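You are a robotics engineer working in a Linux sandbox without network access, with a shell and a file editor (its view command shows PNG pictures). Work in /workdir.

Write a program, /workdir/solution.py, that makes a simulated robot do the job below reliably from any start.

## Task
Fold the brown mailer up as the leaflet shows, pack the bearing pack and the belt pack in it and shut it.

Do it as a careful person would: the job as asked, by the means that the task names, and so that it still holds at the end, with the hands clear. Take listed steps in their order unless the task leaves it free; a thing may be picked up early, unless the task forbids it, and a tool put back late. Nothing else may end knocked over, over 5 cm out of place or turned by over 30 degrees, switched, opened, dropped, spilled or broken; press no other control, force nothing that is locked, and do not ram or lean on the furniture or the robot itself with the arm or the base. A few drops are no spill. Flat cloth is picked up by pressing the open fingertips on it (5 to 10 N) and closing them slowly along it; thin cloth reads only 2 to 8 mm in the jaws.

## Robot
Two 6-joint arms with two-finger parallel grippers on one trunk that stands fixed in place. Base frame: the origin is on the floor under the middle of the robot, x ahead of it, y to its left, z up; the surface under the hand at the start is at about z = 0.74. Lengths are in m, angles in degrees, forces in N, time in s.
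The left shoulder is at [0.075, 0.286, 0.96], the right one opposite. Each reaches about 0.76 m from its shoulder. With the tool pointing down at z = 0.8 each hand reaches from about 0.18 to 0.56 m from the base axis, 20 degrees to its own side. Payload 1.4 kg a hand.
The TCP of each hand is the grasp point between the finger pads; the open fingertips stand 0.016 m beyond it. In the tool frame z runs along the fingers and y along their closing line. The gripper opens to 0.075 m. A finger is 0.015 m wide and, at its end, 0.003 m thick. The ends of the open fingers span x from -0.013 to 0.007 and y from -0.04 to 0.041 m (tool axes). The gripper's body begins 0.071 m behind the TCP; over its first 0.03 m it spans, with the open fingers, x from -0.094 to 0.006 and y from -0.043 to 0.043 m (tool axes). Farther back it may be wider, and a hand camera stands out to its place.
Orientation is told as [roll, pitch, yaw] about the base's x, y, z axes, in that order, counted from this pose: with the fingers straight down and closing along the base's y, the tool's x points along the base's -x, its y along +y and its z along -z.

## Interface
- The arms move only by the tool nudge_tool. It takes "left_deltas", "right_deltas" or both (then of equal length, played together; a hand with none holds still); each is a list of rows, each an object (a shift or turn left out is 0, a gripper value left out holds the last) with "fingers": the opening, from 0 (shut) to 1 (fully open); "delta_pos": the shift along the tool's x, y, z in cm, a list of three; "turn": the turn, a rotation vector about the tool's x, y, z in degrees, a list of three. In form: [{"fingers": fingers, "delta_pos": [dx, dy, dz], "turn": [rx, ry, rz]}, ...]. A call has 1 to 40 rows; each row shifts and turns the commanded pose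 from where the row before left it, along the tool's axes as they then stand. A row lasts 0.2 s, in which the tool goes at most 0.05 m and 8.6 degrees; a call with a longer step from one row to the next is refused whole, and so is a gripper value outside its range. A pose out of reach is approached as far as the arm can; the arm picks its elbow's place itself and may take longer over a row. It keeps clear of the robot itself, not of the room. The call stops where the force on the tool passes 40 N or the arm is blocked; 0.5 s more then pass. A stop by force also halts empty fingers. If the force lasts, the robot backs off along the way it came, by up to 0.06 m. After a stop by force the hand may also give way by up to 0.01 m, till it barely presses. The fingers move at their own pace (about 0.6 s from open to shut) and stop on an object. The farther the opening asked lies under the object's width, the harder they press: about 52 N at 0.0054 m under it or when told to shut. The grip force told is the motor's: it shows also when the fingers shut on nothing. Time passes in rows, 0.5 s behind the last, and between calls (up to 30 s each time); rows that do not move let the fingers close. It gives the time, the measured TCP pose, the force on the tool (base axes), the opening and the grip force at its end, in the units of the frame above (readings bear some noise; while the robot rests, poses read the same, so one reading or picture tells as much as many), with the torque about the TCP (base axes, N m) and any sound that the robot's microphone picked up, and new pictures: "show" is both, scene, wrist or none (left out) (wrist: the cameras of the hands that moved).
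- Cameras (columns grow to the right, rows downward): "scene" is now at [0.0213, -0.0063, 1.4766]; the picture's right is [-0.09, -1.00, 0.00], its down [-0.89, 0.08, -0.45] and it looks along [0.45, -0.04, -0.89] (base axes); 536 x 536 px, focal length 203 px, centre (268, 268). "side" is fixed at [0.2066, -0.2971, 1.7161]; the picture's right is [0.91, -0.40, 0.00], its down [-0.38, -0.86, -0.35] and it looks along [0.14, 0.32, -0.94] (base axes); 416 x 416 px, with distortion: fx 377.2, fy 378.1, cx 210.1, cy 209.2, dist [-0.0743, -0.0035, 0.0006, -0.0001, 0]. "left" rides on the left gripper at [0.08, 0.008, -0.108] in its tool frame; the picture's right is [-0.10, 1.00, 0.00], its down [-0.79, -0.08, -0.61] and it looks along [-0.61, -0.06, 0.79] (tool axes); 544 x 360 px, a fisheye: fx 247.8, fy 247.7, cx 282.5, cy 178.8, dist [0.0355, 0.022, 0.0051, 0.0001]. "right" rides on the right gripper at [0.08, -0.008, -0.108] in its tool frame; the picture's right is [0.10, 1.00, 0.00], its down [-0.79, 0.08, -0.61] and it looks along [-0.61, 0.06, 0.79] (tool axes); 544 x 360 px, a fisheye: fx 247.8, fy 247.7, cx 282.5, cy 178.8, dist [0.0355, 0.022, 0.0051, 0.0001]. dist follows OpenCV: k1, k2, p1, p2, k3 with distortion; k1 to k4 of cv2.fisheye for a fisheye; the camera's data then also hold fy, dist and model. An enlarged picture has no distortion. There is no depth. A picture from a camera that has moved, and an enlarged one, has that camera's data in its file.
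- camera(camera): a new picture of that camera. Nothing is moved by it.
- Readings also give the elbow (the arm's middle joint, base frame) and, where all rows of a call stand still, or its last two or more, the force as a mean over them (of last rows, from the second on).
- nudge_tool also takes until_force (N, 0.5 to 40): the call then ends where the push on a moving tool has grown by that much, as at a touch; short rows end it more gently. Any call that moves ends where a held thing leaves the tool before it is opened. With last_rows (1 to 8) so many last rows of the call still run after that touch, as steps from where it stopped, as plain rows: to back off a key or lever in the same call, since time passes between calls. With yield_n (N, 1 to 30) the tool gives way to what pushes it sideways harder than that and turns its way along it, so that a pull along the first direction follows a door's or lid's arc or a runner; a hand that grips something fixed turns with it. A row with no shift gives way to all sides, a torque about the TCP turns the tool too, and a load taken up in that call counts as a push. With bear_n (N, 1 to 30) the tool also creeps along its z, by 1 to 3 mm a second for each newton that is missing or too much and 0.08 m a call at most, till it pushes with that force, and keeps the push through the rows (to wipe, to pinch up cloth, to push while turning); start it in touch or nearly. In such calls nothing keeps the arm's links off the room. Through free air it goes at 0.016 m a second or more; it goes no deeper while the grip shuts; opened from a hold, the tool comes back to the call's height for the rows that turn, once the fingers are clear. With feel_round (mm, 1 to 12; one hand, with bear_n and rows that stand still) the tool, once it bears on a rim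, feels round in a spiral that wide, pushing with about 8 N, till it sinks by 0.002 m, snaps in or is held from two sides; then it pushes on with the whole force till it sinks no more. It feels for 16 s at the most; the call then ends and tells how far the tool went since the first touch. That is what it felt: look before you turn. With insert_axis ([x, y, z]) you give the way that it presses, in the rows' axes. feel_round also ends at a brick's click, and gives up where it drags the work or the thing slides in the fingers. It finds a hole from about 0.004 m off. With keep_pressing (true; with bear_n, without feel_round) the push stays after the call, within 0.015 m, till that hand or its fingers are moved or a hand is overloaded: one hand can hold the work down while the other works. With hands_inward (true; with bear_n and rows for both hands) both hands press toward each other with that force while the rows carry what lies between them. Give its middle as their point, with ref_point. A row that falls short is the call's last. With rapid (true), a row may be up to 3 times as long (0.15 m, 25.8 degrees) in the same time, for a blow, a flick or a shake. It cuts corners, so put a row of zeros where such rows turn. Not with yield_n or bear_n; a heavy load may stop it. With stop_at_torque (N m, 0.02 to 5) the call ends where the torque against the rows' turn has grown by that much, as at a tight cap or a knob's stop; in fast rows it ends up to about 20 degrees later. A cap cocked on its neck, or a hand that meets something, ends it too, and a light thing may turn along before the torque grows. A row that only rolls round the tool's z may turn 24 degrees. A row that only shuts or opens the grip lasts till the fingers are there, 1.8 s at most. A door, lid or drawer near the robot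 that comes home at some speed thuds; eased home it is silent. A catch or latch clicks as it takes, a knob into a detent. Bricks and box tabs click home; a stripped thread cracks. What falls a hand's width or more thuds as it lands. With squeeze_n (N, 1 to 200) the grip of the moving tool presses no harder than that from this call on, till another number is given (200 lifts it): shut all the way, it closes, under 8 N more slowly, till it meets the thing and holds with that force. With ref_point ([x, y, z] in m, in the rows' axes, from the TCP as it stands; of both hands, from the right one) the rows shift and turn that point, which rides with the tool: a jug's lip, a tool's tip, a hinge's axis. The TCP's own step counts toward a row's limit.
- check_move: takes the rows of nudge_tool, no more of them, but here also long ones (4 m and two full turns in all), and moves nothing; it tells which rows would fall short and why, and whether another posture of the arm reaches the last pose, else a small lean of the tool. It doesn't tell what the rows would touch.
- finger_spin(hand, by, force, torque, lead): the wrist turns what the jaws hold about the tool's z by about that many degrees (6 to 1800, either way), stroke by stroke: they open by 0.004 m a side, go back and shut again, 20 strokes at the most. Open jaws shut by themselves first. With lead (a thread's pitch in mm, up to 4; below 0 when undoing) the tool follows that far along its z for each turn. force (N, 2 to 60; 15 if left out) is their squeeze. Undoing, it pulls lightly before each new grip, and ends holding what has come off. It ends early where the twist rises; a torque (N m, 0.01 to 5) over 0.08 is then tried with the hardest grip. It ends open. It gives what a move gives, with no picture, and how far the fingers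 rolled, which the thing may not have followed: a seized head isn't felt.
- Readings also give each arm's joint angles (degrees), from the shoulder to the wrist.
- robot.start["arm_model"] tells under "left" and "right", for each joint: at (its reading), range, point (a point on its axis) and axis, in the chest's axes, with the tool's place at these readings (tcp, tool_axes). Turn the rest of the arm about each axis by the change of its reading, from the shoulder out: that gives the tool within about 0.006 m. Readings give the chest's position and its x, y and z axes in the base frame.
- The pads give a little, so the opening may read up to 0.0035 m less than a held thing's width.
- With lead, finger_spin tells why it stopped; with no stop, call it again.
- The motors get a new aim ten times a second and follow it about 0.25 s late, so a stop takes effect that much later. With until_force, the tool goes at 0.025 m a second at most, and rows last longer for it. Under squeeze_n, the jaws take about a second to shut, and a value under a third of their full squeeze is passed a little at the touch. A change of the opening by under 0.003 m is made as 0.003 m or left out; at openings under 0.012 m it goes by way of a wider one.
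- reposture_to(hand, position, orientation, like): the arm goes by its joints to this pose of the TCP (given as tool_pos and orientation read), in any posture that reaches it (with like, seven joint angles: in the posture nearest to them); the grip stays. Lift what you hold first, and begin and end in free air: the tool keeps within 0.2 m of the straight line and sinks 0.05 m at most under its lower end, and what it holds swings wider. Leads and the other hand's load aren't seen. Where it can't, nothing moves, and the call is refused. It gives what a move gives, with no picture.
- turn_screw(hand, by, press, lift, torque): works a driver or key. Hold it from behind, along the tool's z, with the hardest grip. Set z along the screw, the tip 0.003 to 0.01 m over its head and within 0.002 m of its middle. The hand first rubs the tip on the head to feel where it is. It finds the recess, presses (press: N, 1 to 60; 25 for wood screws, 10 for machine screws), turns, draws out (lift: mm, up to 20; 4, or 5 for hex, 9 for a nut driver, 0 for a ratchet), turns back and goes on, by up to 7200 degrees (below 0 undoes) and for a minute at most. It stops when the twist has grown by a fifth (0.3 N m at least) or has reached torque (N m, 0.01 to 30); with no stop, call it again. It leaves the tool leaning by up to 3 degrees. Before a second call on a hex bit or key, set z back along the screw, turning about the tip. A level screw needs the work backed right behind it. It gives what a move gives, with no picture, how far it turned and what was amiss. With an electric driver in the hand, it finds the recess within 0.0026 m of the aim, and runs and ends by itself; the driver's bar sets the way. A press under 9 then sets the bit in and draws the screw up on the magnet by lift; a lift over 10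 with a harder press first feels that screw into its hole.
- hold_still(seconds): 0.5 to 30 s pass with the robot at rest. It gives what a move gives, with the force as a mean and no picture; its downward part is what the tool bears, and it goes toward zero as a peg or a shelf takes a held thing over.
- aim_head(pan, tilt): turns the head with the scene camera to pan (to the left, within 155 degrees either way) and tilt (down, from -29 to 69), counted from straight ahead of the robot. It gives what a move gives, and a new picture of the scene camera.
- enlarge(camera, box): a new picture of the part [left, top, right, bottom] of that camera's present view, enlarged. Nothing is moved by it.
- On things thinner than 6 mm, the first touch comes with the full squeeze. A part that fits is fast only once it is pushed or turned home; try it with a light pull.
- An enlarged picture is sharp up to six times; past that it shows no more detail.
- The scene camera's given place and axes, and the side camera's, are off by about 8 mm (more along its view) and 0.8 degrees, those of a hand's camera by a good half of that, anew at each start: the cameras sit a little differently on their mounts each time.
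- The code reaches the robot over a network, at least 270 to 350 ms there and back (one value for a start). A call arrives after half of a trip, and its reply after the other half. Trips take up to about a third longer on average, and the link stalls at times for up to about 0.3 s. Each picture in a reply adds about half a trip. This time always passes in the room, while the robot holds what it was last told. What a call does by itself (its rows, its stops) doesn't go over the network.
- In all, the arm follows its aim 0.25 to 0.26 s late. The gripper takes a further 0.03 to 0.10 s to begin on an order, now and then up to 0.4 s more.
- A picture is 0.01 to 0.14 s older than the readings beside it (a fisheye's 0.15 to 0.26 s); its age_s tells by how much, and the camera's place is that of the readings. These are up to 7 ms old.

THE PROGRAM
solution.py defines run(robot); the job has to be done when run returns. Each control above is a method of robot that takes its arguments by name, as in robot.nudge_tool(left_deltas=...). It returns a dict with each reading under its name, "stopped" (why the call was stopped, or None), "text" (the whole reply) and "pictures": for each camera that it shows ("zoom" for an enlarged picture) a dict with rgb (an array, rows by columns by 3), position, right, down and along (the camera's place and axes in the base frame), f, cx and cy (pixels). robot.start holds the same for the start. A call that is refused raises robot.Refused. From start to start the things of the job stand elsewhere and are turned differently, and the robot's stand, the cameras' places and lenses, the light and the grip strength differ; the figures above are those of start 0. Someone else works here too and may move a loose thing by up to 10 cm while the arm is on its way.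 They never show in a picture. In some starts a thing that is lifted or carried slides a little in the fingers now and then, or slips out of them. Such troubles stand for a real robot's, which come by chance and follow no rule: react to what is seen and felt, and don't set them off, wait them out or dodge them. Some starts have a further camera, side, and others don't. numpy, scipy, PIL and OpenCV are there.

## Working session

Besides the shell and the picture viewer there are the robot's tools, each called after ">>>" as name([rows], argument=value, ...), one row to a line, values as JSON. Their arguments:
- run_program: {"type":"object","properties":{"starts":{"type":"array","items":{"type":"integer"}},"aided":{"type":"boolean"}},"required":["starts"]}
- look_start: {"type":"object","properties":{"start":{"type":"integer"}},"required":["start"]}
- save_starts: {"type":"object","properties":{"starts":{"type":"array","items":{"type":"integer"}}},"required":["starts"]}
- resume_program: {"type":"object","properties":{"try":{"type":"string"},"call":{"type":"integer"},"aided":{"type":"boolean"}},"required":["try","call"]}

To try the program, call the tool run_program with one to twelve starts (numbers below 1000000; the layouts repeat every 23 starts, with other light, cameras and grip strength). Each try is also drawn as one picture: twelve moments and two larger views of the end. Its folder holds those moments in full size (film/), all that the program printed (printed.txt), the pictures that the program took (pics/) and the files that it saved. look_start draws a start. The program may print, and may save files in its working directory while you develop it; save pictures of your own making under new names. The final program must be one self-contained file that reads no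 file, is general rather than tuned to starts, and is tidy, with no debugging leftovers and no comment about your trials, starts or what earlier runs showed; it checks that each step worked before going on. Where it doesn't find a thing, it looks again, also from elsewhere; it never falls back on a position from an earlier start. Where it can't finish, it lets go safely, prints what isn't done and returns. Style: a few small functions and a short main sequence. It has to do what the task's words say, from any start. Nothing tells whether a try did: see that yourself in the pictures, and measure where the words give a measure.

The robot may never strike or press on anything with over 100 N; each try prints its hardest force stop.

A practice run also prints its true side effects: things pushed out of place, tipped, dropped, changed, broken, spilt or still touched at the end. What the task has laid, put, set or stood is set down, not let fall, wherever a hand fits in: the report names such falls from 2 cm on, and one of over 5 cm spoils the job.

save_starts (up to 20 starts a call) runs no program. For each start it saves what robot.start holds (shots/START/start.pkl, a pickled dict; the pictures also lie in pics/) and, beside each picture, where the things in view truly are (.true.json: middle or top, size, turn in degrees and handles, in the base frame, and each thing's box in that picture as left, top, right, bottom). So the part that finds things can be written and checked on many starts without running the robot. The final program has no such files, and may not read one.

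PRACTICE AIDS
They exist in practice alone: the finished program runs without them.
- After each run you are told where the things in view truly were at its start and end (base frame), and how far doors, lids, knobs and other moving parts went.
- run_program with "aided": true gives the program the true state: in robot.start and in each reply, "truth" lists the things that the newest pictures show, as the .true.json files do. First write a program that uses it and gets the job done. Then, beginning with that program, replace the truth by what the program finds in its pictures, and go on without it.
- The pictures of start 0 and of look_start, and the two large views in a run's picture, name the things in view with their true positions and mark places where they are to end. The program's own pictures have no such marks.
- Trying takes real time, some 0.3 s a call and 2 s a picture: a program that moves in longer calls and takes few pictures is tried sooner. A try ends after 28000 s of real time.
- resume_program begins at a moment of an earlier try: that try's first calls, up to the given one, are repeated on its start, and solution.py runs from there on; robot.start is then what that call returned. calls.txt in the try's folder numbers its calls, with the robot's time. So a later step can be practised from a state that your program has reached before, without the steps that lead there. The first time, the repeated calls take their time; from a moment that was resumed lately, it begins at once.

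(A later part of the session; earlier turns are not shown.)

```bash
cd /workdir; cat src/40_cell.py src/60_fold.py src/80_jobs.py
```

```text
# ---------------------------------------------------------------- the robot

OPEN, SHUT = 75, 0


class Cell:
    """The robot, and what is known of the table and the mailer."""

    def __init__(self, robot):
        self.robot, self.reading = robot, robot.start
        self.arms = {side: Arm(side) for side in SIDES}
        self.head, self.head_errors = View(robot.start['pictures']['scene']), np.zeros((2, 3))
        self.box = self.table = None
        self.sightings, self.packs = [], {}
        self.note(robot.start)

    def note(self, reading):
        self.reading = reading
        for arm in self.arms.values():
            arm.read(reading)

    def play(self, steps, settle=1):
        """Runs the steps of one or both arms."""
        count = max(map(len, steps.values())) + settle
        plans = {side: self.arms[side].rows(part + part[-1:] * (count - len(part))) for side, part in steps.items()}
        for first in range(0, count, 40):
            reply = self.robot.nudge_tool(**{self.arms[side].name + '_deltas': [row for row, _ in plan[first:first + 40]]
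                                             for side, plan in plans.items()})
            for side, plan in plans.items():
                arm = self.arms[side]
                arm.command, arm.aim, arm.going, arm.turning_point = plan[:first + 40][-1][1]
            self.note(reply)
            if reply['stopped'] or re.search('short', reply['text']):
                self.withdraw()
                raise Failed(f'a move was cut short: {reply["stopped"] or "out of reach"}')

    def check_reach(self, side, ways):
        if min(self.arms[side].margin(way) for way in ways) < 0:
            raise Failed(f'the {self.arms[side].name} hand cannot reach its work')

    def move(self, side, *ways, pace=25):
        """Moves a hand along straight lines."""
        self.check_reach(side, ways)
        self.play({side: self.arms[side].steps(ways, pace)})

    def fly(self, goals):
        """Moves hands through free air, each by its ways in turn."""
        steps, starts = {}, {}
        for side, ways in goals.items():
            self.check_reach(side, ways)
            arm, steps[side] = copy.copy(self.arms[side]), []
            for way in ways:
                steps[side] += arm.glide(way)
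                arm.aim = way
            starts[side] = arm.solve(steps[side][-3:][0]) if len(steps[side]) > 2 else arm.joints
        self.play(steps, settle=2)
        for side, start in starts.items():
            self.arms[side].learn_lag(self.arms[side].joints - start)

    def parking(self, side):
        return Way(vec(225, -300 * side, 930), POINTING_DOWN)

    def park(self, *sides):
        self.fly({side: [self.parking(side)] for side in sides})

    def repose(self, side):
        """Sends a hand to its parking pose by its joints, which also makes its command known."""
        arm, way = self.arms[side], self.parking(side)
        like = list(arm.solve(way))
        self.note(self.robot.reposture_to(hand=arm.name, position=list((way.tip + TIP * Z) / 1000), orientation=[0, 0, 0],
                                          like=like[:2] + [0] + like[2:]))
        arm.command, arm.aim = (way.tip + TIP * Z, way.tool), Way(*arm.pose())
        arm.going, arm.turning_point = np.zeros(6), arm.joints

    def withdraw(self):
        """Draws both hands back along their fingers and parks them, wherever they were stopped."""
        for side, arm in self.arms.items():
            if arm.pose()[0][2] < 900:
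                self.note(self.robot.nudge_tool(**{arm.name + '_deltas': [{'delta_pos': [0, 0, -2.5]}] * 5}))
            self.repose(side)

    def look(self, point, radius):
        """An enlarged picture from the head, of a ball round the point."""
        self.head.correct(self.head_errors)
        centre, half = self.head.project(point), radius * self.head.lens['f'] / ((point - self.head.eye) @ self.head.axes[:, 2])
        corners = np.clip(np.r_[centre - half, centre + half], 0, 2 * self.head.lens['cx'])
        return View(self.robot.enlarge(camera='scene', box=[int(c) for c in corners])['pictures']['zoom']).correct(self.head_errors)

    def overview(self):
        return View(self.robot.camera(camera='scene')['pictures']['scene']).correct(self.head_errors)

    def track(self, *creases):
        """Looks where the mailer is now and how far the named creases are folded; searches for it if it was moved."""
        for attempt in range(3):
            guess = search_mailer(self.overview(), self.box)[1] if attempt else self.box
            found = fit_mailer(self.look(guess.point((0, 30, 20)), 260), guess, creases)
            if found:
                self.box = found
                return
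        raise Failed('the mailer is not where, or not folded as, it should be')

    def look_from_hand(self, side):
        arm = self.arms[side]
        return View(self.robot.camera(camera=arm.name)['pictures'][arm.name], arm).correct(arm.errors)


def placed(frame, side, way):
    """A way given in a box's frame for the right hand, in the base frame; mirrored if it is for the left."""
    mirror = frame.axes * (side, 1, 1)
    return Way(frame.origin + mirror @ way.tip, mirror @ way.tool * (1, side, 1), mirror @ way.force, way.grip)


class Rehearsal:
    """Stands in for a hand and only notes the ways that it is sent."""

    def __init__(self, side):
        self.side, self.ways = side, []

    def note(self, ways):
        for way in ways:
            self.ways.append(way._replace(grip=self.ways[-1].grip) if way.grip is None and self.ways else way)

    def fly(self, *ways):
        self.note(ways)

    def move(self, *ways, pace=25):
        self.note(ways)

    def park(self):
        pass

    def press(self, point, axes, force, grip):
        """Comes down on a point and presses on it."""
        self.fly(Way(point + 40 * Z, axes, grip=grip))
        self.move(Way(point + 10 * Z, axes), Way(point, axes), Way(point, axes), Way(point, axes, -force * Z), pace=12)

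    def back_off(self, distance=70):
        tip, axes, *_ = self.ways[-1]
        self.move(Way(tip, axes), Way(tip - distance * axes[:, 2], axes))

    def leave(self, distance=70):
        self.back_off(distance)
        self.park()


class Hand(Rehearsal):
    """A hand at work.  Its ways are written as for the right hand, in the mailer's frame or another."""

    def __init__(self, cell, side, frame=None):
        super().__init__(side)
        self.cell, self.arm, self.frame = cell, cell.arms[side], frame or cell.box

    def placed(self, ways):
        self.note(ways)
        return [placed(self.frame, self.side, way) for way in ways]

    def fly(self, *ways):
        self.cell.fly({self.side: self.placed(ways)})

    def move(self, *ways, pace=25):
        self.cell.move(self.side, *self.placed(ways), pace=pace)

    def park(self):
        self.cell.park(self.side)

    def miss(self):
        """How far the fingertips are from where they were sent."""
        return (self.arm.pose()[0] - self.arm.aim.tip) @ self.frame.axes * (self.side, 1, 1)
# ---------------------------------------------------------------- folding

HOLD = 15


def swung(hinge, outward, radius, angle, offset=0):
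    """A point of a panel that lay along `outward` from its hinge and has risen by the angle, `offset` off its inner face."""
    return hinge + radius * (cos(angle) * outward + sin(angle) * Z) + offset * (cos(angle) * Z - sin(angle) * outward)


def with_pad(point, axes, outward, force=NO_FORCE, grip=OPEN):
    """The way that puts the pad of the open hand's outer finger at a point."""
    return Way(point - grip / 2 * axes[:, 1] * np.sign(axes[:, 1] @ outward), axes, force, grip)


def lift_edge(hand, hinge, outward, radius, axes, top):
    """Catches a flat panel's edge on a finger pad and leads it up along its arc.  The pad keeps pressing toward the hinge."""
    def on_edge(angle, push, lift):
        return with_pad(swung(hinge, outward, radius, angle), axes, outward, swung(0, outward, -push, angle, lift), 40)

    hand.press(with_pad(hinge + (radius + 9) * outward, axes, outward, grip=40).tip, axes, 3, 40)
    hand.move(*[on_edge(0, push, lift) for push, lift in ((1.5, -3), (3, -3), (4.5, -3), (5, -2), (5, -1), (5, 0))],
              *[on_edge(angle, 5, min(0.9, angle / 14)) for angle in np.r_[1:14:2, 15:top + 1:3]],
              on_edge(0.8 * top, 0, 0), on_edge(0.6 * top, 0, 0), on_edge(0.5 * top, -1, 0))


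def crease_lid(hand, holder, sail=90):
    """Bends the lid up a little by the tuck flap's edge, so that a finger fits under it."""
    holder.press(vec(0, 88, 5), tool(90, 35, -10), HOLD, SHUT)
    lift_edge(hand, vec(10, 110.5, 1.5), Y, 154, tool(sail, 15, 8 * sin(sail)), 42)
    hand.leave()
    holder.leave()


def under_tuck(angle, out=0):
    return with_pad(swung(vec(50 + out, 52.5, 1.5), Y, 186, angle), spin(max(angle - 20, 0) / 2 * X) @ tool(0, 20, 65), X)


def raise_back_wall(hand, holder):
    holder.press(vec(0, 10, 5), tool(90, 35), HOLD, 60)
    hand.fly(under_tuck(12, 70))
    hand.move(under_tuck(2.5, 50), under_tuck(2.5))
    hand.move(*[under_tuck(angle) for angle in (*range(8, 87, 6), *range(80, 31, -6))], under_tuck(32, 70))
    hand.park()
    holder.leave()


BEFORE_FRONT_WALL = [Way(vec(20, -124, height), tool(90, 35, -22), grip=SHUT) for height in (90, 14)]


def behind_front_wall(angle, force=0):
    return Way(swung(vec(20, -52.5, 1.5), -Y, 44, angle, np.interp(angle, (20, 60), (-8, -4))),
               tool(90, 35, np.interp(angle, (25, 90), (-42, -34))), swung(0, -Y, 0, angle, force), SHUT)


def lift_front_wall(hand, holder):
    """Rocks the blank onto its half raised back wall, gets a finger under the front wall and bends it up."""
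    def straddling(rock, force):
        return Way(vec(25, 52.5, 3) + spin(rock * X) @ vec(0, -12, 7), spin((10 + rock) * X) @ tool(90, 25), -force * Z, OPEN)

    hand.fly(*BEFORE_FRONT_WALL)
    holder.press(*straddling(0, 0)[:2], 2, OPEN)
    holder.move(straddling(-22, 2))
    hand.move(behind_front_wall(22), pace=15)
    holder.move(straddling(0, 4), straddling(5, 8), straddling(5, HOLD))
    hand.move(*[behind_front_wall(angle, 3) for angle in range(24, 70, 5)],
              *[behind_front_wall(angle) for angle in (55, 45, 35, 25)], *BEFORE_FRONT_WALL[::-1])
    hand.park()
    holder.leave()


def fold_front_wall(hand, holder, start=25, over=160):
    holder.press(vec(-14, 30, 5), tool(90, 35), HOLD, SHUT)
    hand.fly(*BEFORE_FRONT_WALL)
    hand.move(behind_front_wall(start),
              *[behind_front_wall(angle, np.interp(angle, (start, start + 20, 150), (0, 3, 5))) for angle in np.linspace(start, over, 20)])
    hand.move(*[behind_front_wall(angle) for angle in np.linspace(over, 70, 7)])
    hand.leave()
    holder.leave()


def fold_back_wall(hand, holder, start=10, over=158):
    """Sweeps the lid forward from behind, the finger sliding down onto the back wall as that comes over."""
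    def behind(angle, out=0, effort=0):
        reach, gap = np.interp(angle, (80, 122, 142), (172, 100, 44)), np.interp(angle, (30, 100), (16, 6))
        crease = swung(vec(55 + out, 52.5, 1.5), Y, min(reach, 58), angle)
        return Way(swung(crease, Y, max(reach - 58, 0), angle + 18 * (reach > 58), -gap),
                   tool(0, np.interp(angle, (10, 60, 120), (30, 15, 5)), 45), swung(0, Y, 0, angle, effort / reach), SHUT)

    holder.press(vec(165, 0, 5), tool(90, 38), HOLD, 60)
    hand.fly(behind(start, 110))
    hand.move(behind(start), *[behind(angle, 0, np.interp(angle, (20, 50, 135, 150), (0, 150, 200, 380))) for angle in np.linspace(start, over, 26)])
    hand.move(*[behind(angle) for angle in np.linspace(over, 60, 12)], behind(60, 110))
    hand.park()
    holder.leave()


# ---------------------------------------------------------------- the job

Job = namedtuple('Job', 'name methods folds')


def either_hand(work, suits=None):
    return [Method(work, side, suits) for side in SIDES]


JOBS = [
    Job('crease the lid', either_hand(crease_lid), {'lid': 12}),
    Job('raise the back wall', either_hand(raise_back_wall), {'back': 22}),
    Job('lift the front wall', either_hand(lift_front_wall), {'front': 35}),
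    Job('fold the front wall up', either_hand(fold_front_wall), {'front': 85}),
    Job('fold the back wall up', either_hand(fold_back_wall), {'back': 85}),
]
```

```bash
cd /workdir; cat dev/common.py dev/hook.py dev/clr.py dev/mk.py dev/l.sh; cat /tmp/c1.py; cat dev/x.py
```

```text
def J(cell, s):
    a = cell.arms[s]; p, ax = a.command
    log('     q-aim', a.joints - a.solve(a.aim), 'told-q', a.inverse(p + TIP * ax[:, 2], ax) - a.joints, 'lag', a.going * a.lag(a.joints))
_best_place = best_place
def best_place(cell, jobs):
    goal, count = _best_place(cell, jobs); log('  goal', goal.origin, f'{wrap(goal.heading):.0f}', count); return goal, count
_drag = drag
def drag(cell, side, path):
    global VERBOSE
    v, VERBOSE = VERBOSE, False; log('  drag', side, np.round(path[0]), np.round(path[-1])); _drag(cell, side, path); VERBOSE = v
def do(cell, first, last=None):
    for i in range(first, (last or first) + 1):
        job = JOBS[i]; m = bring_within_reach(cell, JOBS[i:]); log('--', job.name, m.work.__name__, m.side, f'{best_method(cell, job.methods)[1]:.0f}')
        save(cell, f'pre{i}')
        m.work(Hand(cell, m.side), Hand(cell, -m.side))
        cell.box = cell.box.changed(folds=job.folds); cell.track(*cell.box.folds); save(cell, f'j{i}')
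PEEK = set()
_hmove = Hand.move
def hmove(self, *ways, **kw):
    _hmove(self, *ways, **kw)
    import sys
    if sys._getframe(1).f_code.co_name in PEEK: shot(self.cell, *PEEK_AT)
Hand.move = hmove
PEEK_AT = ((0, 20, 40), 230)
# ================================================================ dev harness
import pickle, base64, time
np.set_printoptions(precision=1, suppress=True, linewidth=220)
LOG = open('log.txt', 'w')
def log(*a): print(*a, file=LOG, flush=True)
SHORT = {'front wall': 'front', 'back wall': 'back', 'tuck flap': 'tuck', 'lid': 'lid'}
for _s, _n in ((1, 'right'), (-1, 'left')):
    SHORT.update({f'{_n} {a}': (b, _s) for a, b in (('front ear', 'front ear'), ('back ear', 'back ear'), ('lid wing', 'wing'), ('outer wall', 'outer'), ('wall top', 'rim'), ('inner wall', 'inner'))})
def nm(k): return k if isinstance(k, str) else k[0].replace(' ear', 'E') + 'RL'[k[1] < 0]
class Spy:
    def __init__(s, robot, n=0): s.r = robot; s.start = robot.start; s.Refused = robot.Refused; s.n = n; s.folds = {}; s.things = {}; s.cell = None; s.t = 0; s.pics = []
    def __getattr__(s, k):
        def call(**kw):
            r = getattr(s.r, k)(**kw); s.n += 1; s.t = r.get('t', s.t)
            ex = [l for l in r['text'].split('\n') if re.search('sound|short|heard|click|thud|slip|left the', l)]
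            if ex or r['stopped']: log('  !!', s.n, r['stopped'], ex)
            t = r.get('truth')
            if t and r.get('pictures'):
                now = {}
                for e in (t['things'] if isinstance(t, dict) else t):
                    n = e['name'].replace('brown mailer ', ''); s.things[n] = e
                    if n in SHORT: now[SHORT[n]] = e['now']
                s.folds.update(now); m = s.things.get('brown mailer')
                if m: log(f'  [{s.n}] TRUE', m['centre'], m['yaw'] + 90, 'tilt', m['tilt'], ' '.join(f'{nm(k)}={v:.0f}' for k, v in now.items() if abs(v) > 2))
                s.pics.append((s.n, dict(s.folds), now, copy.deepcopy({k: v for k, v in s.things.items() if k not in SHORT})))
            return r
        return call
_play = Cell.play
def play(self, steps, **kw):
    _play(self, steps, **kw)
    if VERBOSE:
        for side in steps:
            a = self.arms[side]; b = self.box or Box((0, 0, 740), 90); t = a.pose()[0]
            log(f'{self.robot.n} {self.robot.t:.0f}s {a.name[0]} aim', b.local(a.aim.tip).round(0), 'err', (t - a.aim.tip) @ b.axes, 'F', (vec(*self.reading[a.name + '_force']) @ b.axes).round(0), f'o {a.opening:.1f}')
Cell.play = play
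VERBOSE = True
def plain(o):
    if isinstance(o, Way): return ('Way', tuple(o))
    if isinstance(o, Box): return ('Box', o.origin, o.heading, o.folds)
    if isinstance(o, dict): return ('dict', {k: plain(v) for k, v in o.items()})
    return ('raw', o)
def unplain(o): return Way(*o[1]) if o[0] == 'Way' else Box(*o[1:]) if o[0] == 'Box' else {k: unplain(v) for k, v in o[1].items()} if o[0] == 'dict' else o[1]
def save(cell, name):
    st = dict(n=cell.robot.n, arms={s: {k: plain(v) for k, v in a.__dict__.items()} for s, a in cell.arms.items()}, head=(cell.head.lens, cell.head.told),
              cell={k: plain(v) for k, v in cell.__dict__.items() if k not in ('robot', 'reading', 'arms', 'head', 'sightings', 'table')},
              table=cell.table and cell.table.__dict__, folds=cell.robot.folds)
    pickle.dump(st, open(f'ck_{name}.pkl', 'wb')); pickle.dump(cell.robot.pics, open('truths.pkl', 'wb')); log(f'== checkpoint {name} call {cell.robot.n} t {cell.robot.t:.0f}')
def begin(robot):
    if STATE is None: return Cell(Spy(robot))
    import zlib
    st = pickle.loads(zlib.decompress(base64.b64decode(STATE))); cell = Cell.__new__(Cell); cell.robot = Spy(robot, st['n']); cell.robot.folds = st['folds']; cell.reading = robot.start; cell.sightings = []
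    cell.arms = {s: Arm(s) for s in SIDES}
    for s in SIDES: cell.arms[s].__dict__.update({k: unplain(v) for k, v in st['arms'][s].items()})
    cell.__dict__.update({k: unplain(v) for k, v in st['cell'].items()})
    cell.head = View.__new__(View); cell.head.lens, cell.head.told = st['head']; cell.head.arm = None
    cell.table = None
    if st['table']: cell.table = Table.__new__(Table); cell.table.__dict__.update(st['table'])
    return cell
def shot(cell, at=(0, 20, 40), r=230): return cell.look(cell.box.point(at), r)
_track = Cell.track
def track(self, *names):
    _track(self, *names); b = self.box
    log('  seen', b.origin, f'{b.heading:.1f}', ' '.join(f'{nm(k)}={v:.0f}' for k, v in b.folds.items()))
Cell.track = track
exec(open('/tmp/ld.py').read())
from scipy.spatial import cKDTree, ConvexHull
def hullpts(P,sp=3):
    P=np.array(P,float); out=[]
    for s in ConvexHull(P).simplices:
        a,b,c=P[s]; n=int(max(np.linalg.norm(a-b),np.linalg.norm(a-c),np.linalg.norm(b-c))/sp)+1
        out+=[a+(b-a)*i/n+(c-a)*j/n for i in range(n+1) for j in range(n+1-i)]
    return np.unique(np.round(np.array(out)/2)*2,axis=0)
def boxp(x,y,z): return [(a,b,c) for a in x for b in y for c in z]
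LV=[(0,-6,2),(12,-15,3),(27,-28,5),(45,-45,13),(58,-65,20),(68,-94,25),(86,-94,37)]
def lev(d,xs,t): return [(6,0,-d),(xs,0,-d),(6,t*.6,-d),(max(xs/2,-25),t,-d),(xs,min(t,3+max(d-50,0)),-d)]
FING=np.vstack([hullpts(lev(*a)+lev(*b),2.5) for a,b in zip(LV,LV[1:])])
BODY={'base':hullpts(boxp((-90,6),(-57,57),(-86,-112)),4),'cam':np.vstack([hullpts(boxp((72,104),(-22,14),(-110,-145)),4),hullpts(boxp((6,90),(-8,4),(-118,-128)),4)]),
 'wrist':hullpts([(-44+33*cos(a),33*sin(a),z) for a in range(0,360,45) for z in (-112,-215)],5)}
def parts(way,grip):
    f=np.vstack([FING+(0,grip/2,0),(FING+(0,grip/2,0))*(1,-1,1)])
    P={'tip':f[f[:,2]>-13],'finger':f[(f[:,2]<=-13)&(f[:,2]>-50)],'sail':f[f[:,2]<=-50],**BODY}
    return {k:way.tip+v@way.tool.T for k,v in P.items()}
PP={n:np.c_[(np.argwhere(STENCILS[n][::4,::4])[:,::-1]*4-600)/2.,np.zeros(STENCILS[n][::4,::4].sum())] for n in PANELS}
B0=Box((0,0,0),90)
def nm(k): return k if isinstance(k,str) else k[0].replace(' ear','E')+'RL'[k[1]<0]
def clr(way,folds,side=1,grip=None,other=None,lim=7):
    g=way.grip if grip is None else grip; P=parts(placed(B0,side,way),g or 0); out=[]
    for n,(ax,o) in Box((0,0,0),90,folds).frames().items():
        T=cKDTree(PP[n]@ax.T+o)
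        for k,p in P.items():
            d,i=T.query(p,distance_upper_bound=lim+1.5); j=d.argmin()
            if d[j]<lim+1.5: out.append(f'{k}-{nm(n)} {d[j]-1.5:.0f}')
    for k,p in P.items():
        if k not in('tip','finger') and p[:,2].min()<18: out.append(f'{k}-TABLE {p[:,2].min():.0f}')
    if other is not None:
        Q=np.vstack(list(parts(placed(B0,-side,other),other.grip or 0).values())); d=cKDTree(Q).query(np.vstack(list(P.values())),distance_upper_bound=40)[0].min()
        if d<40: out.append(f'HANDS {d:.0f}')
    return ', '.join(out)
def both(kind,v): return {(kind,1):v,(kind,-1):v}
"""python3 dev/mk.py experiment.py [RUN checkpoint] -> solution.py (dev build)"""
import sys,glob,base64,zlib,pickle
src=''.join(open(f).read() for f in sorted(glob.glob('/workdir/src/*.py')))
state='None'
if len(sys.argv)>2:
    run=glob.glob(f'/workdir/runs/{sys.argv[2]}*')[-1]; raw=open(f'{run}/ck_{sys.argv[3]}.pkl','rb').read()
    state=repr(base64.b64encode(zlib.compress(raw)).decode()); print('resume',run.split('/')[-1],'call',pickle.loads(raw)['n'])
out=src+open('/workdir/dev/hook.py').read()+f'\nSTATE = {state}\n'+open('/workdir/dev/common.py').read()+open(sys.argv[1]).read()
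compile(out,'solution.py','exec'); open('/workdir/solution.py','w').write(out)
if len(sys.argv)>2:
    import os,types,traceback; os.chdir('/tmp'); g={}; exec(compile(out,'solution.py','exec'),g)
    worst=[99,None]; said=[]
    def play(self,steps,**kw):
        for s,st in steps.items():
            a=self.arms[s]
            for w in st:
                m=a.margin(w)
                if m<worst[0]: worst[:]=m,(a.name,self.box.local(w.tip).round())
            a.aim=st[-1]; a.joints=a.solve(a.aim)
            g_=[w.grip for w in st if w.grip is not None]
            if g_: a.opening=g_[-1]
    def check(self,side,ways):
        for w in ways:
            m=self.arms[side].margin(w)
            if m<2 and not said.append(1) and len(said)<5: print('UNREACHABLE',self.arms[side].name,self.box.local(w.tip).round(),self.arms[side].solve(w).round(), 'line',[f.lineno for f in traceback.extract_stack() if f.filename=='solution.py'])
    C=g['Cell']; C.play=play; C.check_reach=check; C.look=C.overview=C.track=C.look_from_hand=lambda *a,**k:None; g['drag_toward']=lambda c,goal:setattr(c,'box',Box_(goal.origin,goal.heading,c.box.folds)); Box_=g['Box']; g['find_packs']=lambda *a:True; g['save']=g['J']=g['check_hold']=lambda *a,**k:None; g['Arm'].learn_lag=lambda *a:None
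    try: g['run'](types.SimpleNamespace(start={},Refused=Exception))
    except Exception: print('DRY:',traceback.format_exc()[-500:])
    print('dry run: worst margin',worst)
#!/bin/bash
# log of the newest run, and a sheet of its zoom pictures
d=$(ls -d /workdir/runs/* | tail -1); cat $d/log.txt | cut -c1-230; python3 /workdir/dev/sheet.py - "${1:-zoom}" "${2:-:}" "${3:-3}" "${4:-480}"
exec(open('/workdir/dev/clr.py').read())
F={'front':90,'back':79,'lid':16,**both('front ear',-20),**both('back ear',-5)}
H=Way(vec(50,-52.5,26),tool(90,30),grip=3)
print('holder',clr(H,F,-1), '|', clr(H._replace(grip=40),{**F,'front':76},-1))
def ear(end,wall,angle,axes,r=33,h=22,gap=4):
    fr=Box((0,0,0),90,{'front':wall,'back':wall,('front ear',1):angle,('back ear',1):angle}).frames()[('front ear' if end<0 else 'back ear',1)]
    return Way(fr[1]+fr[0]@vec(85+r,end*(52.5+h),-gap),axes,grip=0)
for name,ax in (('0,10,45',tool(0,10,45)),):
  for a in (-20,20,60,90,120,150):
    w=ear(-1,90,a,ax); print('front',name,a,w.tip,clr(w,{**F,('front ear',1):a},other=H))
F[('front ear',1)]=80
for name,ax in (('0,35,45',lambda a:tool(0,np.interp(a,(10,70),(10,35)),45)),('90,35,-28',lambda a:tool(90,35,np.interp(a,(0,80),(0,-30))))):
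  for a in (-5,20,45,70,90,120,150):
    w=ear(1,79,a,ax(a)); print('back',name,a,w.tip,clr(w,{**F,('back ear',1):a},other=H))
def run(robot):
    cell = begin(robot); PEEK.update(['fold_back_wall', 'fold_front_wall'])
    do(cell, 3, 4)
```

```bash
cd /workdir; ls runs | tail -5; ls runs/043_start0 runs/043_start0/pics | head -60; cat runs/043_start0/log.txt | tail -30; cat dev/sheet.py; cat /tmp/ld.py
```

```text
039_start0
040_start0
041_start0
042_start0
043_start0
runs/043_start0:
calls.txt
ck_j3.pkl
ck_j4.pkl
ck_pre3.pkl
ck_pre4.pkl
film
film.png
log.txt
pics
printed.txt
solution.py
truths.pkl

runs/043_start0/pics:
152_zoom.json
152_zoom.png
158_zoom.json
158_zoom.png
160_zoom.json
160_zoom.png
166_zoom.json
166_zoom.png
167_scene.json
167_scene.png
168_zoom.json
168_zoom.png
174_zoom.json
174_zoom.png
176_zoom.json
176_zoom.png
180_zoom.json
180_zoom.png
115 277s l aim [14. 30.  5.] err [-3.6 -4.  -3.5] F [ 0.  2. 24.] o 0.0
116 282s r aim [  20. -124.   14.] err [ 4.8 -6.1 -2.1] F [ 0. -0.  3.] o 0.0
117 288s r aim [ 20. -13.  20.] err [  1.7 -13.8   3.5] F [  6. -17.  21.] o 0.0
  [118] TRUE [0.419, 0.025, 0.741] 21.0 tilt 0 front=148 back=15 frontER=-31 lid=14 frontEL=-31
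119 292s r aim [ 20. -71.  41.] err [ 3.4  1.2 -1.2] F [ 0.  6. -5.] o 0.0
  [120] TRUE [0.419, 0.025, 0.741] 21.0 tilt 0 front=80 back=15 frontER=-23 lid=14 frontEL=-23
121 294s r aim [  60. -105.   88.] err [-0.3 -0.3  2.2] F [-2.  5. -2.] o 0.0
122 299s r aim [ 232. -295.  190.] err [ 1.  -3.5  0.2] F [-1.  1. -4.] o 0.0
123 302s l aim [-26.  30.  62.] err [-1.2 -1.4 -2. ] F [ 6.  4. -2.] o 0.0
124 305s l aim [-330.  -86.  190.] err [-0.6 -2.9  0.9] F [4. 2. 1.] o 0.0
  [125] TRUE [0.419, 0.026, 0.742] 21.0 tilt 0 frontEL=-23 frontER=-23 front=80
  [126] TRUE [0.419, 0.026, 0.742] 21.0 tilt 0 frontEL=-23 frontER=-23 front=80
  [127] TRUE [0.419, 0.026, 0.742] 21.0 tilt 0 frontEL=-23 frontER=-23 front=80
  seen [420.4  20.3 740.3] 20.3 lid=9 back=17 front=66
== checkpoint j3 call 127 t 305
-- fold the back wall up fold_back_wall -1 7
== checkpoint pre4 call 127 t 305
128 313s r aim [165.   0.  45.] err [ 5.2 -1.2 -2.9] F [ -1. -10.   1.] o 60.0
129 316s r aim [165.   0.   5.] err [ 5.3 -1.6 -1. ] F [ 2. -3. 22.] o 60.0
130 320s l aim [-165.  218.   51.] err [ 0.3 -2.5 -3.3] F [-1. -6.  3.] o 0.0
131 327s l aim [-55.  14.  24.] err [  3.7 -26.1  17.7] F [-7.  2. 22.] o 0.0
  [132] TRUE [0.419, 0.026, 0.741] 21.0 tilt 0 lid=19 backEL=-12 frontEL=-23 backER=-12 back=143 front=77
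133 334s l aim [-165.  117.  161.] err [-1.6 -0.4 -3.6] F [ 1.  8. -1.] o 0.0
  [134] TRUE [0.419, 0.026, 0.742] 21.0 tilt 0 backER=-5 frontER=-23 backEL=-5 front=75 back=79 lid=16
135 337s l aim [-330.  -86.  190.] err [ 4.6  0.7 -1.2] F [1. 5. 2.] o 0.0
136 340s r aim [208.   0.  60.] err [-0.5 -1.4 -1.1] F [ 0. -1. -3.] o 60.0
137 344s r aim [ 232. -295.  190.] err [-1.   3.3  0.9] F [1. 3. 2.] o 60.0
  [138] TRUE [0.419, 0.026, 0.742] 21.0 tilt 0 frontEL=-23 backEL=-5 frontER=-23 lid=16
  seen [420.1  20.5 740.3] 20.4 lid=19 back=79 front=66
== checkpoint j4 call 138 t 344
import sys,glob,os,numpy as np
from PIL import Image,ImageDraw
run=sorted(glob.glob('/workdir/runs/*'))[-1] if sys.argv[1]=='-' else glob.glob(f'/workdir/runs/{sys.argv[1]}*')[0]
pat=sys.argv[2] if len(sys.argv)>2 else ''
fs=sorted(f for f in glob.glob(run+'/pics/*.png') if any(p in os.path.basename(f) for p in pat.split(',')) and not os.path.basename(f).startswith('000'))
if len(sys.argv)>3: fs=eval('fs['+sys.argv[3]+']')
cols=int(sys.argv[4]) if len(sys.argv)>4 else 3
w=int(sys.argv[5]) if len(sys.argv)>5 else 480
ims=[Image.open(f).convert('RGB') for f in fs]
ims=[i.resize((w,int(i.height*w/i.width)),Image.LANCZOS) for i in ims]
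hs=[max(i.height for i in ims[k:k+cols]) for k in range(0,len(ims),cols)]
W=Image.new('RGB',(cols*w,sum(hs)))
for k,(f,i) in enumerate(zip(fs,ims)):
    a=np.array(i)/255.; i=Image.fromarray((np.clip(a*1.25,0,1)**0.75*255).astype('uint8'))
    ImageDraw.Draw(i).text((3,3),os.path.basename(f),fill=(255,255,0)); W.paste(i,((k%cols)*w,sum(hs[:k//cols])))
W.save('/tmp/a.png'); print(run,len(fs))
import os,pickle,time,glob,json,sys; os.chdir('/tmp')
for f in sorted(glob.glob('/workdir/src/*.py')): exec(compile(open(f).read(),f,'exec'))
np.set_printoptions(precision=1,suppress=True,linewidth=200)
def loadviews(f):
    out=[]
    for lens,eye,axes,r,b,l in pickle.load(open(f,'rb')):
        v=View.__new__(View); v.lens,v.eye,v.axes=lens,eye,axes; v.red,v.blue,v.light=(x.astype('float32') for x in (r,b,l)); out.append(v)
    return out
```

```bash
cd /workdir; cat src/30_vision.py src/47_plan.py
```

```text
# ---------------------------------------------------------------- pictures

class View:
    """A picture with its camera.  `red` and `blue` are log colour ratios, counted from the table's green."""

    def __init__(self, picture, arm=None):
        self.lens = {key: picture.get(key) for key in ('f', 'fy', 'cx', 'cy', 'dist', 'model')}
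        self.told = 1000 * vec(*picture['position']), np.c_[picture['right'], picture['down'], picture['along']]
        self.arm, self.joints, self.hand = arm, arm and arm.joints, arm and arm.as_read
        self.eye, self.axes = self.told
        logs = np.log(cv2.GaussianBlur(picture['rgb'].astype('float32'), (0, 0), 0.7) + 4)
        self.light, red, blue = logs[..., 1], logs[..., 0] - logs[..., 1], logs[..., 2] - logs[..., 1]
        green = (self.light > 3.7) & (red < 0.08) & (red > -0.3) & (blue < -0.08) & (blue > -0.5)
        table = (np.median(red[green]), np.median(blue[green])) if green.sum() > 500 else (-0.1, -0.3)
        self.red, self.blue = red - table[0], blue - table[1]

    def correct(self, errors):
        """Sets the camera's true place, from its arm's errors or from its own shift and turn."""
        eye, axes = self.told
        if self.arm:
            (told_tip, told_tool), (tip, true_tool) = self.hand, self.arm.pose(self.joints, errors)
            eye = tip + true_tool @ ((eye - told_tip) @ told_tool + errors[4])
            self.eye, self.axes = eye, true_tool @ spin(errors[5]) @ told_tool.T @ axes
        else:
            self.eye, self.axes = eye + errors[0], spin(errors[1]) @ axes
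        return self

    def project(self, points):
        x, y, z = np.moveaxis((points - self.eye) @ self.axes, -1, 0)
        lens = self.lens
        if lens['model'] == 'fisheye':
            radius = np.hypot(x, y) + 1e-9
            angle = np.arctan2(radius, z)
            scale = angle * np.polyval([*lens['dist'][::-1], 1], angle ** 2) / radius
        else:
            scale = 1 / np.maximum(z, 1)
        return np.stack([lens['cx'] + lens['f'] * x * scale, lens['cy'] + (lens['fy'] or lens['f']) * y * scale], -1)

    def sample(self, pixels, *channels):
        where = [pixels[..., 1] - 0.5, pixels[..., 0] - 0.5]
        return [map_coordinates(getattr(self, name), where, order=1, cval=np.nan) for name in channels or ('red', 'blue', 'light')]


def is_table(red, blue, light):
    return (abs(red) < 0.1) & (abs(blue) < 0.12) & (light > 3.3)


def is_card(red, blue, light):
    return (red > 0.29) & (red < 0.62) & (blue < -0.06) & (blue > -0.42) & (light > 3.2)


CELL = 3
GRID = np.stack(np.meshgrid(np.arange(-100, 900, CELL), np.arange(-900, 800, CELL), indexing='ij'), -1)


def from_above(view, height):
    """The view's colours on a level grid."""
    return view.sample(view.project(np.dstack([GRID, np.full(GRID.shape[:2], height)])))


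def search_mailer(view, box):
    """The place and heading at which the mailer, folded like `box`, fits the picture best, and the share of it that does."""
    height, middle = box.origin[2] + CARD, box.point(MIDDLE)
    colours = from_above(view, height)
    evidence = is_card(*colours).astype('float32') - is_table(*colours)
    half, best = 100, (0, box)
    for heading in range(0, 360, 4):
        turned = Box(middle - spin((heading - 90) * Z) @ MIDDLE, heading, box.folds)
        shape = np.zeros((2 * half + 1, 2 * half + 1), 'float32')
        for name, (axes, origin) in turned.frames().items():
            rays = origin + PANELS[name].outline @ axes[:, :2].T - view.eye
            corners = (view.eye + rays * (height - view.eye[2]) / rays[:, 2:] - middle) / CELL + half
            cv2.fillPoly(shape, [np.round(corners[:, 1::-1]).astype('int32')], 1)
        scores = cv2.filter2D(evidence, -1, 2 * shape - cv2.dilate(shape, np.ones((11, 11))), borderType=cv2.BORDER_CONSTANT)
        spot = np.unravel_index(scores.argmax(), scores.shape)
        if scores[spot] / shape.sum() > best[0]:
            best = scores[spot] / shape.sum(), turned.changed((*GRID[spot] - middle[:2], 0))
    return best


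Pack = namedtuple('Pack', 'length width berth is_its_colour')
PACK_HEIGHT = 17
PACKS = {'belt pack': Pack(70, 48, 39, lambda red, blue, light: (blue > 0.4) & (red < 0.05)),
         'bearing pack': Pack(64, 38, -41, lambda red, blue, light: (red > 0.64) & (blue < -0.3))}


def sight_pack(view, pack, height):
    """A pack's frame, X along its length.  Its footprint is what its outline covers both at its foot and at its top."""
    hulls = []
    for level in (height, height + PACK_HEIGHT):
        mask = cv2.morphologyEx(pack.is_its_colour(*from_above(view, level)).astype('uint8'), cv2.MORPH_CLOSE, np.ones((11, 11)))
        hulls.append([cv2.convexHull(GRID[c[:, 0, 1], c[:, 0, 0]].astype('float32'))
                      for c in cv2.findContours(mask, cv2.RETR_EXTERNAL, cv2.CHAIN_APPROX_NONE)[0] if len(c) > 30])
    for area, common in (cv2.intersectConvexConvex(foot, top) for foot in hulls[0] for top in hulls[1]):
        if area > 0.6 * pack.length * pack.width:
            centre, size, angle = cv2.minAreaRect(common)
            if abs(max(size) + CELL - pack.length) < 10 and abs(min(size) + CELL - pack.width) < 10:
                return Box((*centre, height), angle + 90 * (size[0] > size[1]))
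    return None


Match = namedtuple('Match', 'index face normal pixel')


def edge_points(box, match):
    points, _, faces = box.edges()
    return points[match.index] + faces[match.index] * match.face[:, None]


def match_outline(view, box, reach, is_beyond):
    """Pairs points of the box's silhouette with the steps from card to what lies beyond, within `reach` pixels of them."""
    points, outward, faces = box.edges()
    pixels = view.project(points)
    along = unit(view.project(points + np.cross(outward, faces)) - pixels)
    normal = along[:, ::-1] * (1, -1)
    normal *= np.sign(((view.project(points + outward) - pixels) * normal).sum(1, keepdims=True))
    face = CARD / 2 * np.sign(((view.project(points + faces) - pixels) * normal).sum(1))
    points = points + faces * face[:, None]
    index = np.flatnonzero(np.isinf(box.first_hit(view.eye, points + 3 * outward)) & np.isinf(box.first_hit(view.eye, points + 7 * outward)))
    pixels, normal, offsets = view.project(points[index]), normal[index], np.arange(-reach - 3, reach + 3.1, 0.5)
    colours = view.sample(pixels[:, None] + normal[:, None] * offsets[:, None])
    red = np.nan_to_num(colours[0])
    step = np.where(is_card(*colours)[:, :-12] & is_beyond(*colours)[:, 12:], red[:, 4:-8] - red[:, 8:-4], 0)
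    near = abs(offsets[6:-6] - offsets[6:-6][(step - 0.002 * abs(offsets[6:-6])).argmax(1), None]) < 2.1
    weight = np.maximum(step * near, 0) ** 2
    found = weight.max(1) > 0.08 ** 2
    offset = (weight @ offsets[6:-6])[found] / weight.sum(1)[found] + 0.35
    return Match(index[found], face[index][found], normal[found], pixels[found] + normal[found] * offset[:, None])


def misfit(view, points, match):
    return ((view.project(points) - match.pixel) * match.normal).sum(1)


def sight_blank(view, box):
    """Finds the flat blank's outline in a view whose camera is known only roughly: its points and their pixels."""
    probe, nudge = copy.copy(view), np.zeros(6)

    def residuals(nudge):
        probe.eye, probe.axes = view.eye + nudge[:3], spin(nudge[3:]) @ view.axes
        return np.r_[misfit(probe, points, match), nudge / (15, 15, 15, 4, 4, 4)]

    for reach in (40, 25, 12, 6, 3, 3):
        match = match_outline(probe, box, reach, is_table)
        points = edge_points(box, match)
        nudge = least_squares(residuals, nudge, loss='cauchy', f_scale=max(0.7, reach / 5)).x
        errors = residuals(nudge)[:-6]
    good = abs(errors) < 1.5
    if good.sum() < 70 or good.mean() < 0.8:
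        return None
    keep = np.flatnonzero(good)[::max(1, good.sum() // 90)]
    return box.local(points[keep]), Match(*(part[keep] for part in match))


def fit_mailer(view, box, creases):
    """Fits the mailer's place and the named creases to its outline.  Returns None where the picture belies the fit."""
    def moved(change):
        return box.changed(change[:3], {name: box.folds.get(name, 0) + turn for name, turn in zip(creases, change[3:])})

    for reach in (25, 12, 6, 3, 3):
        match = match_outline(view, box, reach, lambda red, blue, light: red < 0.25)
        box = moved(least_squares(lambda change: np.r_[misfit(view, edge_points(moved(change), match), match), change / 20],
                                  np.zeros(3 + len(creases)), loss='cauchy', f_scale=max(0.7, reach / 5), max_nfev=8).x)
    points, outward, _ = box.edges()
    table_on_card = is_table(*view.sample(view.project(points - 5 * outward)))
    return box if len(match.index) > 30 and table_on_card.mean() < 0.06 else None


ARM_DOUBT = vec([1, 1.5, 1.5], [2.5, 2.5, 2.5], [5, 5, 5], [1, 1, 1], [4, 4, 4], [0.5, 0.5, 0.5])
HEAD_DOUBT = vec([10, 10, 15], [0.9, 0.9, 0.9])


def adjust(sightings, arms, head_errors, table):
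    """Fits the arms' and cameras' errors, the table's height and the blank's places to all sightings.
    Each sighting is (box, view, points of the blank, match).  Returns the head's errors and the last box."""
    boxes = list({id(box): box for box, *_ in sightings}.values())
    doubts = np.vstack([HEAD_DOUBT, ARM_DOUBT, ARM_DOUBT, [[60, 60, 20]] * len(boxes)])

    def unpack(values):
        rows = values[1:].reshape(-1, 3) * doubts
        placed = {id(box): Box((*box.origin[:2] + shift[:2], table + 5 * values[0]), box.heading + shift[2])
                  for box, shift in zip(boxes, rows[14:])}
        return {None: rows[:2], arms[RIGHT]: rows[2:8], arms[LEFT]: rows[8:14]}, placed

    def residuals(values):
        errors, placed = unpack(values)
        return np.concatenate([values] + [
            (0.3 if view.arm else 0.6) * misfit(view.correct(errors[view.arm]), placed[id(box)].point(points), match)
            for box, view, points, match in sightings])

    known = np.vstack([head_errors, arms[RIGHT].errors, arms[LEFT].errors, np.zeros((len(boxes), 3))])
    errors, placed = unpack(least_squares(residuals, np.r_[0, (known / doubts).ravel()], max_nfev=8).x)
    for arm in arms.values():
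        arm.errors = errors[arm]
    return errors[None], placed[id(boxes[-1])]


# ---------------------------------------------------------------- choosing where to work

Method = namedtuple('Method', 'work side suits', defaults=(None,))
Frames = namedtuple('Frames', 'origin axes')
ENOUGH, AMPLE = 4, 8


def stacked(boxes):
    return Frames(np.array([box.origin for box in boxes]), np.array([box.axes for box in boxes]))


def frames_at(cell, places, turns):
    """Frames on the table at the places, with their X along the turns."""
    return Frames(np.c_[places.real, places.imag, np.full(len(places), cell.box.origin[2])],
                  Rotation.from_rotvec(np.angle(turns)[:, None] * Z).as_matrix())


def frame_of(frames, index):
    return Box(frames.origin[index], bearing(*frames.axes[index, :2, 1]))


def rehearse(method):
    """Some of the ways that a method sends the hand at work and its helper."""
    hands = Rehearsal(method.side), Rehearsal(-method.side)
    method.work(*hands)
    return [(hand.side, way) for hand in hands for way in hand.ways[::-max(1, len(hand.ways) // 16)] + hand.ways[:1]]


def comfort(cell, method, frames):
    """For each of some places of the mailer, how much the hands have to spare in a method, in degrees or 3 mm."""
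    table = cell.table
    worst = method.suits(table, frames) if method.suits else np.full(len(frames.origin), 20.0)
    for side, way in rehearse(method):
        left = np.flatnonzero(worst > -10)
        arm, way = cell.arms[side], placed(Frames(frames.origin[left], frames.axes[left]), side, way)
        points = arm.outline(way, arm.inverse(way.tip, way.tool))
        room = np.minimum(table.room(flat(points), points[..., 2] - cell.box.origin[2]).min(0), table.from_end(flat(points[-2:])).min(0) - 65)
        worst[left] = np.min([worst[left], arm.margin(way), room / 3], 0)
    return worst


def best_method(cell, methods):
    """The method that the hands can do best where the mailer lies now, and its comfort."""
    comforts = [comfort(cell, method, stacked([cell.box]))[0] for method in methods]
    return methods[np.argmax(comforts)], max(comforts)


def best_place(cell, jobs):
    """A place for the mailer that serves the first job and many of the next, and is not far to go.  Also tells how many."""
    table, box = cell.table, cell.box
    depth, along, turn = (part.ravel() for part in np.meshgrid(np.arange(5, 330, 10), np.arange(100, 800, 20), np.arange(-180, 180, 10)))
    origins, turns = (table.edge + depth + 1j * (table.end + along)) * table.inward, table.inward * np.exp(1j * np.radians(turn - 90))
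    centres = origins + turns * flat(box.middle())
    free = (np.min([room_for(cell, centres + turns * point) for point in footprint(box)], 0) > 16) & (table.depth(centres) > 45)
    frames, distance = frames_at(cell, origins[free], turns[free]), way_to_go(centres[free], turns[free], box)
    best, worst, left = (-np.inf, None, 0), np.full(free.sum(), 14.0), np.arange(free.sum())
    for count, job in enumerate(jobs, 1):
        some = Frames(frames.origin[left], frames.axes[left])
        worst[left] = np.minimum(worst[left], np.max([comfort(cell, method, some) for method in job.methods], 0))
        left = left[worst[left] > (ENOUGH if count == 1 else AMPLE - 1)]
        if not len(left):
            break
        scores = 150 * count + 40 * worst[left] - distance[left]
        index = left[scores.argmax()]
        best = max(best, (scores.max(), index, count))
    if not best[2]:
        raise Failed('there is no place on the table where both hands reach the mailer')
    return frame_of(frames, best[1]).changed(folds=box.folds), best[2]


def bring_within_reach(cell, jobs):
    """Moves the mailer, if need be, to where the first job can be done, and returns the method for it."""
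    if best_method(cell, jobs[0].methods)[1] < ENOUGH:
        goal, count = best_place(cell, jobs)
        for stroke in range(20):
            least = np.minimum.accumulate([best_method(cell, job.methods)[1] for job in jobs[:count]])
            if least[-1] > ENOUGH + 1 or least[0] > ENOUGH and (stroke > 8 or way_to_go(*centre_and_turn(cell.box), goal) < 20):
                break
            drag_toward(cell, goal)
        else:
            raise Failed('the mailer could not be brought to its place')
    return best_method(cell, jobs[0].methods)[0]
```

View /workdir/runs/043_start0/pics/180_zoom.png

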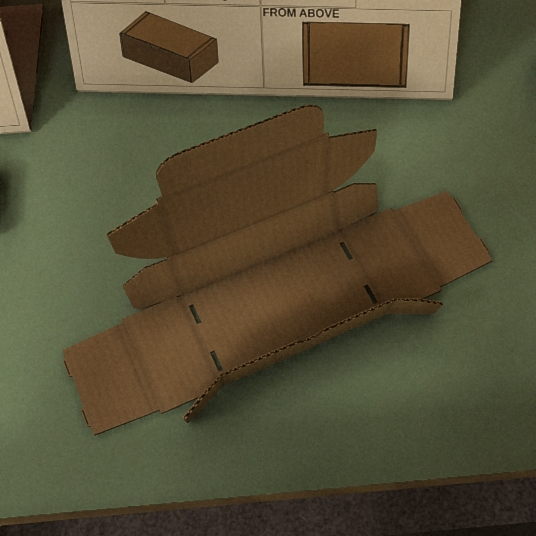

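```bash
cd /workdir; ls shots/0 shots/0/pics; python3 -c "
import json,glob
d=json.load(open(glob.glob('shots/0/pics/*scene.true.json')[0]))
t=d['things'] if isinstance(d,dict) else d
for e in t: print({k:v for k,v in e.items() if k not in ('box',)})
" | cut -c1-330; ls /tmp/*.png | head -50
```

```text
shots/0:
pics
start.pkl

shots/0/pics:
000_left.json
000_left.png
000_left.true.json
000_right.json
000_right.png
000_right.true.json
000_scene.json
000_scene.png
000_scene.true.json
000_side.json
000_side.png
000_side.true.json
{'name': 'brown mailer', 'centre': [0.391, -0.078, 0.741], 'size': [0.176, 0.105, 0.003], 'yaw': -73.0, 'tilt': 0, 'foot_top_z': [0.74, 0.743]}
{'name': 'bearing pack', 'centre': [0.341, 0.198, 0.748], 'size': [0.064, 0.038, 0.017], 'yaw': -30.0, 'tilt': 0, 'foot_top_z': [0.74, 0.757]}
{'name': 'brown mailer inside', 'top': [0.395, -0.077, 0.743], 'size': [0.132, 0.078], 'yaw': -73.0}
{'name': 'belt pack', 'centre': [0.318, -0.303, 0.748], 'size': [0.07, 0.048, 0.017], 'yaw': -83.0, 'tilt': 0, 'foot_top_z': [0.74, 0.757]}
{'name': 'brown mailer right front ear', 'centre': [0.347, -0.205, 0.741], 'handles': [[0.356, -0.221, 0.741]], 'moves': 'turns', 'axis': [-0.95, -0.3, 0.0], 'pivot': [0.338, -0.184, 0.741], 'now': -0.0, 'shut_open': [90.0, 0.0]}
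{'name': 'brown mailer left front ear', 'centre': [0.283, 0.001, 0.741], 'handles': [[0.281, 0.019, 0.741]], 'moves': 'turns', 'axis': [0.95, 0.3, 0.0], 'pivot': [0.287, -0.022, 0.741], 'now': -0.0, 'shut_open': [90.0, 0.0]}
{'name': 'brown mailer left inner wall', 'centre': [0.337, 0.095, 0.741], 'handles': [[0.331, 0.115, 0.741]], 'moves': 'turns', 'axis': [0.95, 0.3, 0.0], 'pivot': [0.346, 0.068, 0.741], 'now': 0.0, 'shut_open': [90.0, 0.0]}
{'name': 'brown mailer left wall top', 'centre': [0.347, 0.065, 0.741], 'moves': 'turns', 'axis': [0.95, 0.3, 0.0], 'pivot': [0.348, 0.062, 0.741], 'now': 0.0, 'shut_open': [90.0, 0.0]}
{'name': 'brown mailer right outer wall', 'centre': [0.426, -0.19, 0.741], 'moves': 'turns', 'axis': [-0.95, -0.3, 0.0], 'pivot': [0.417, -0.162, 0.741], 'now': -0.0, 'shut_open': [90.0, 0.0]}
{'name': 'brown mailer right wall top', 'centre': [0.436, -0.221, 0.741], 'moves': 'turns', 'axis': [-0.95, -0.3, 0.0], 'pivot': [0.435, -0.218, 0.741], 'now': 0.0, 'shut_open': [90.0, 0.0]}
{'name': 'brown mailer left outer wall', 'centre': [0.356, 0.034, 0.741], 'moves': 'turns', 'axis': [0.95, 0.3, 0.0], 'pivot': [0.365, 0.006, 0.741], 'now': -0.0, 'shut_open': [90.0, 0.0]}
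{'name': 'brown mailer front wall', 'centre': [0.314, -0.102, 0.741], 'moves': 'turns', 'axis': [-0.3, 0.95, 0.0], 'pivot': [0.341, -0.094, 0.741], 'now': 0.0, 'shut_open': [90.0, 0.0]}
{'name': 'brown mailer right inner wall', 'centre': [0.445, -0.252, 0.741], 'handles': [[0.451, -0.271, 0.741]], 'moves': 'turns', 'axis': [-0.95, -0.3, 0.0], 'pivot': [0.437, -0.224, 0.741], 'now': 0.0, 'shut_open': [90.0, 0.0]}
{'name': 'brown mailer left back ear', 'centre': [0.436, 0.049, 0.741], 'handles': [[0.427, 0.064, 0.741]], 'moves': 'turns', 'axis': [0.95, 0.3, 0.0], 'pivot': [0.444, 0.027, 0.741], 'now': 0.0, 'shut_open': [90.0, 0.0]}
{'name': 'brown mailer right back ear', 'centre': [0.5, -0.157, 0.741], 'handles': [[0.501, -0.175, 0.741]], 'moves': 'turns', 'axis': [-0.95, -0.3, 0.0], 'pivot': [0.495, -0.135, 0.741], 'now': 0.0, 'shut_open': [90.0, 0.0]}
{'name': 'brown mailer back wall', 'centre': [0.469, -0.054, 0.741], 'moves': 'turns', 'axis': [0.3, -0.95, 0.0], 'pivot': [0.441, -0.063, 0.741], 'now': -0.0, 'shut_open': [90.0, 0.0]}
/tmp/a.png
/tmp/all0.png
/tmp/all1.png
/tmp/left.png
/tmp/right.png
/tmp/scene.png
/tmp/side.png
```

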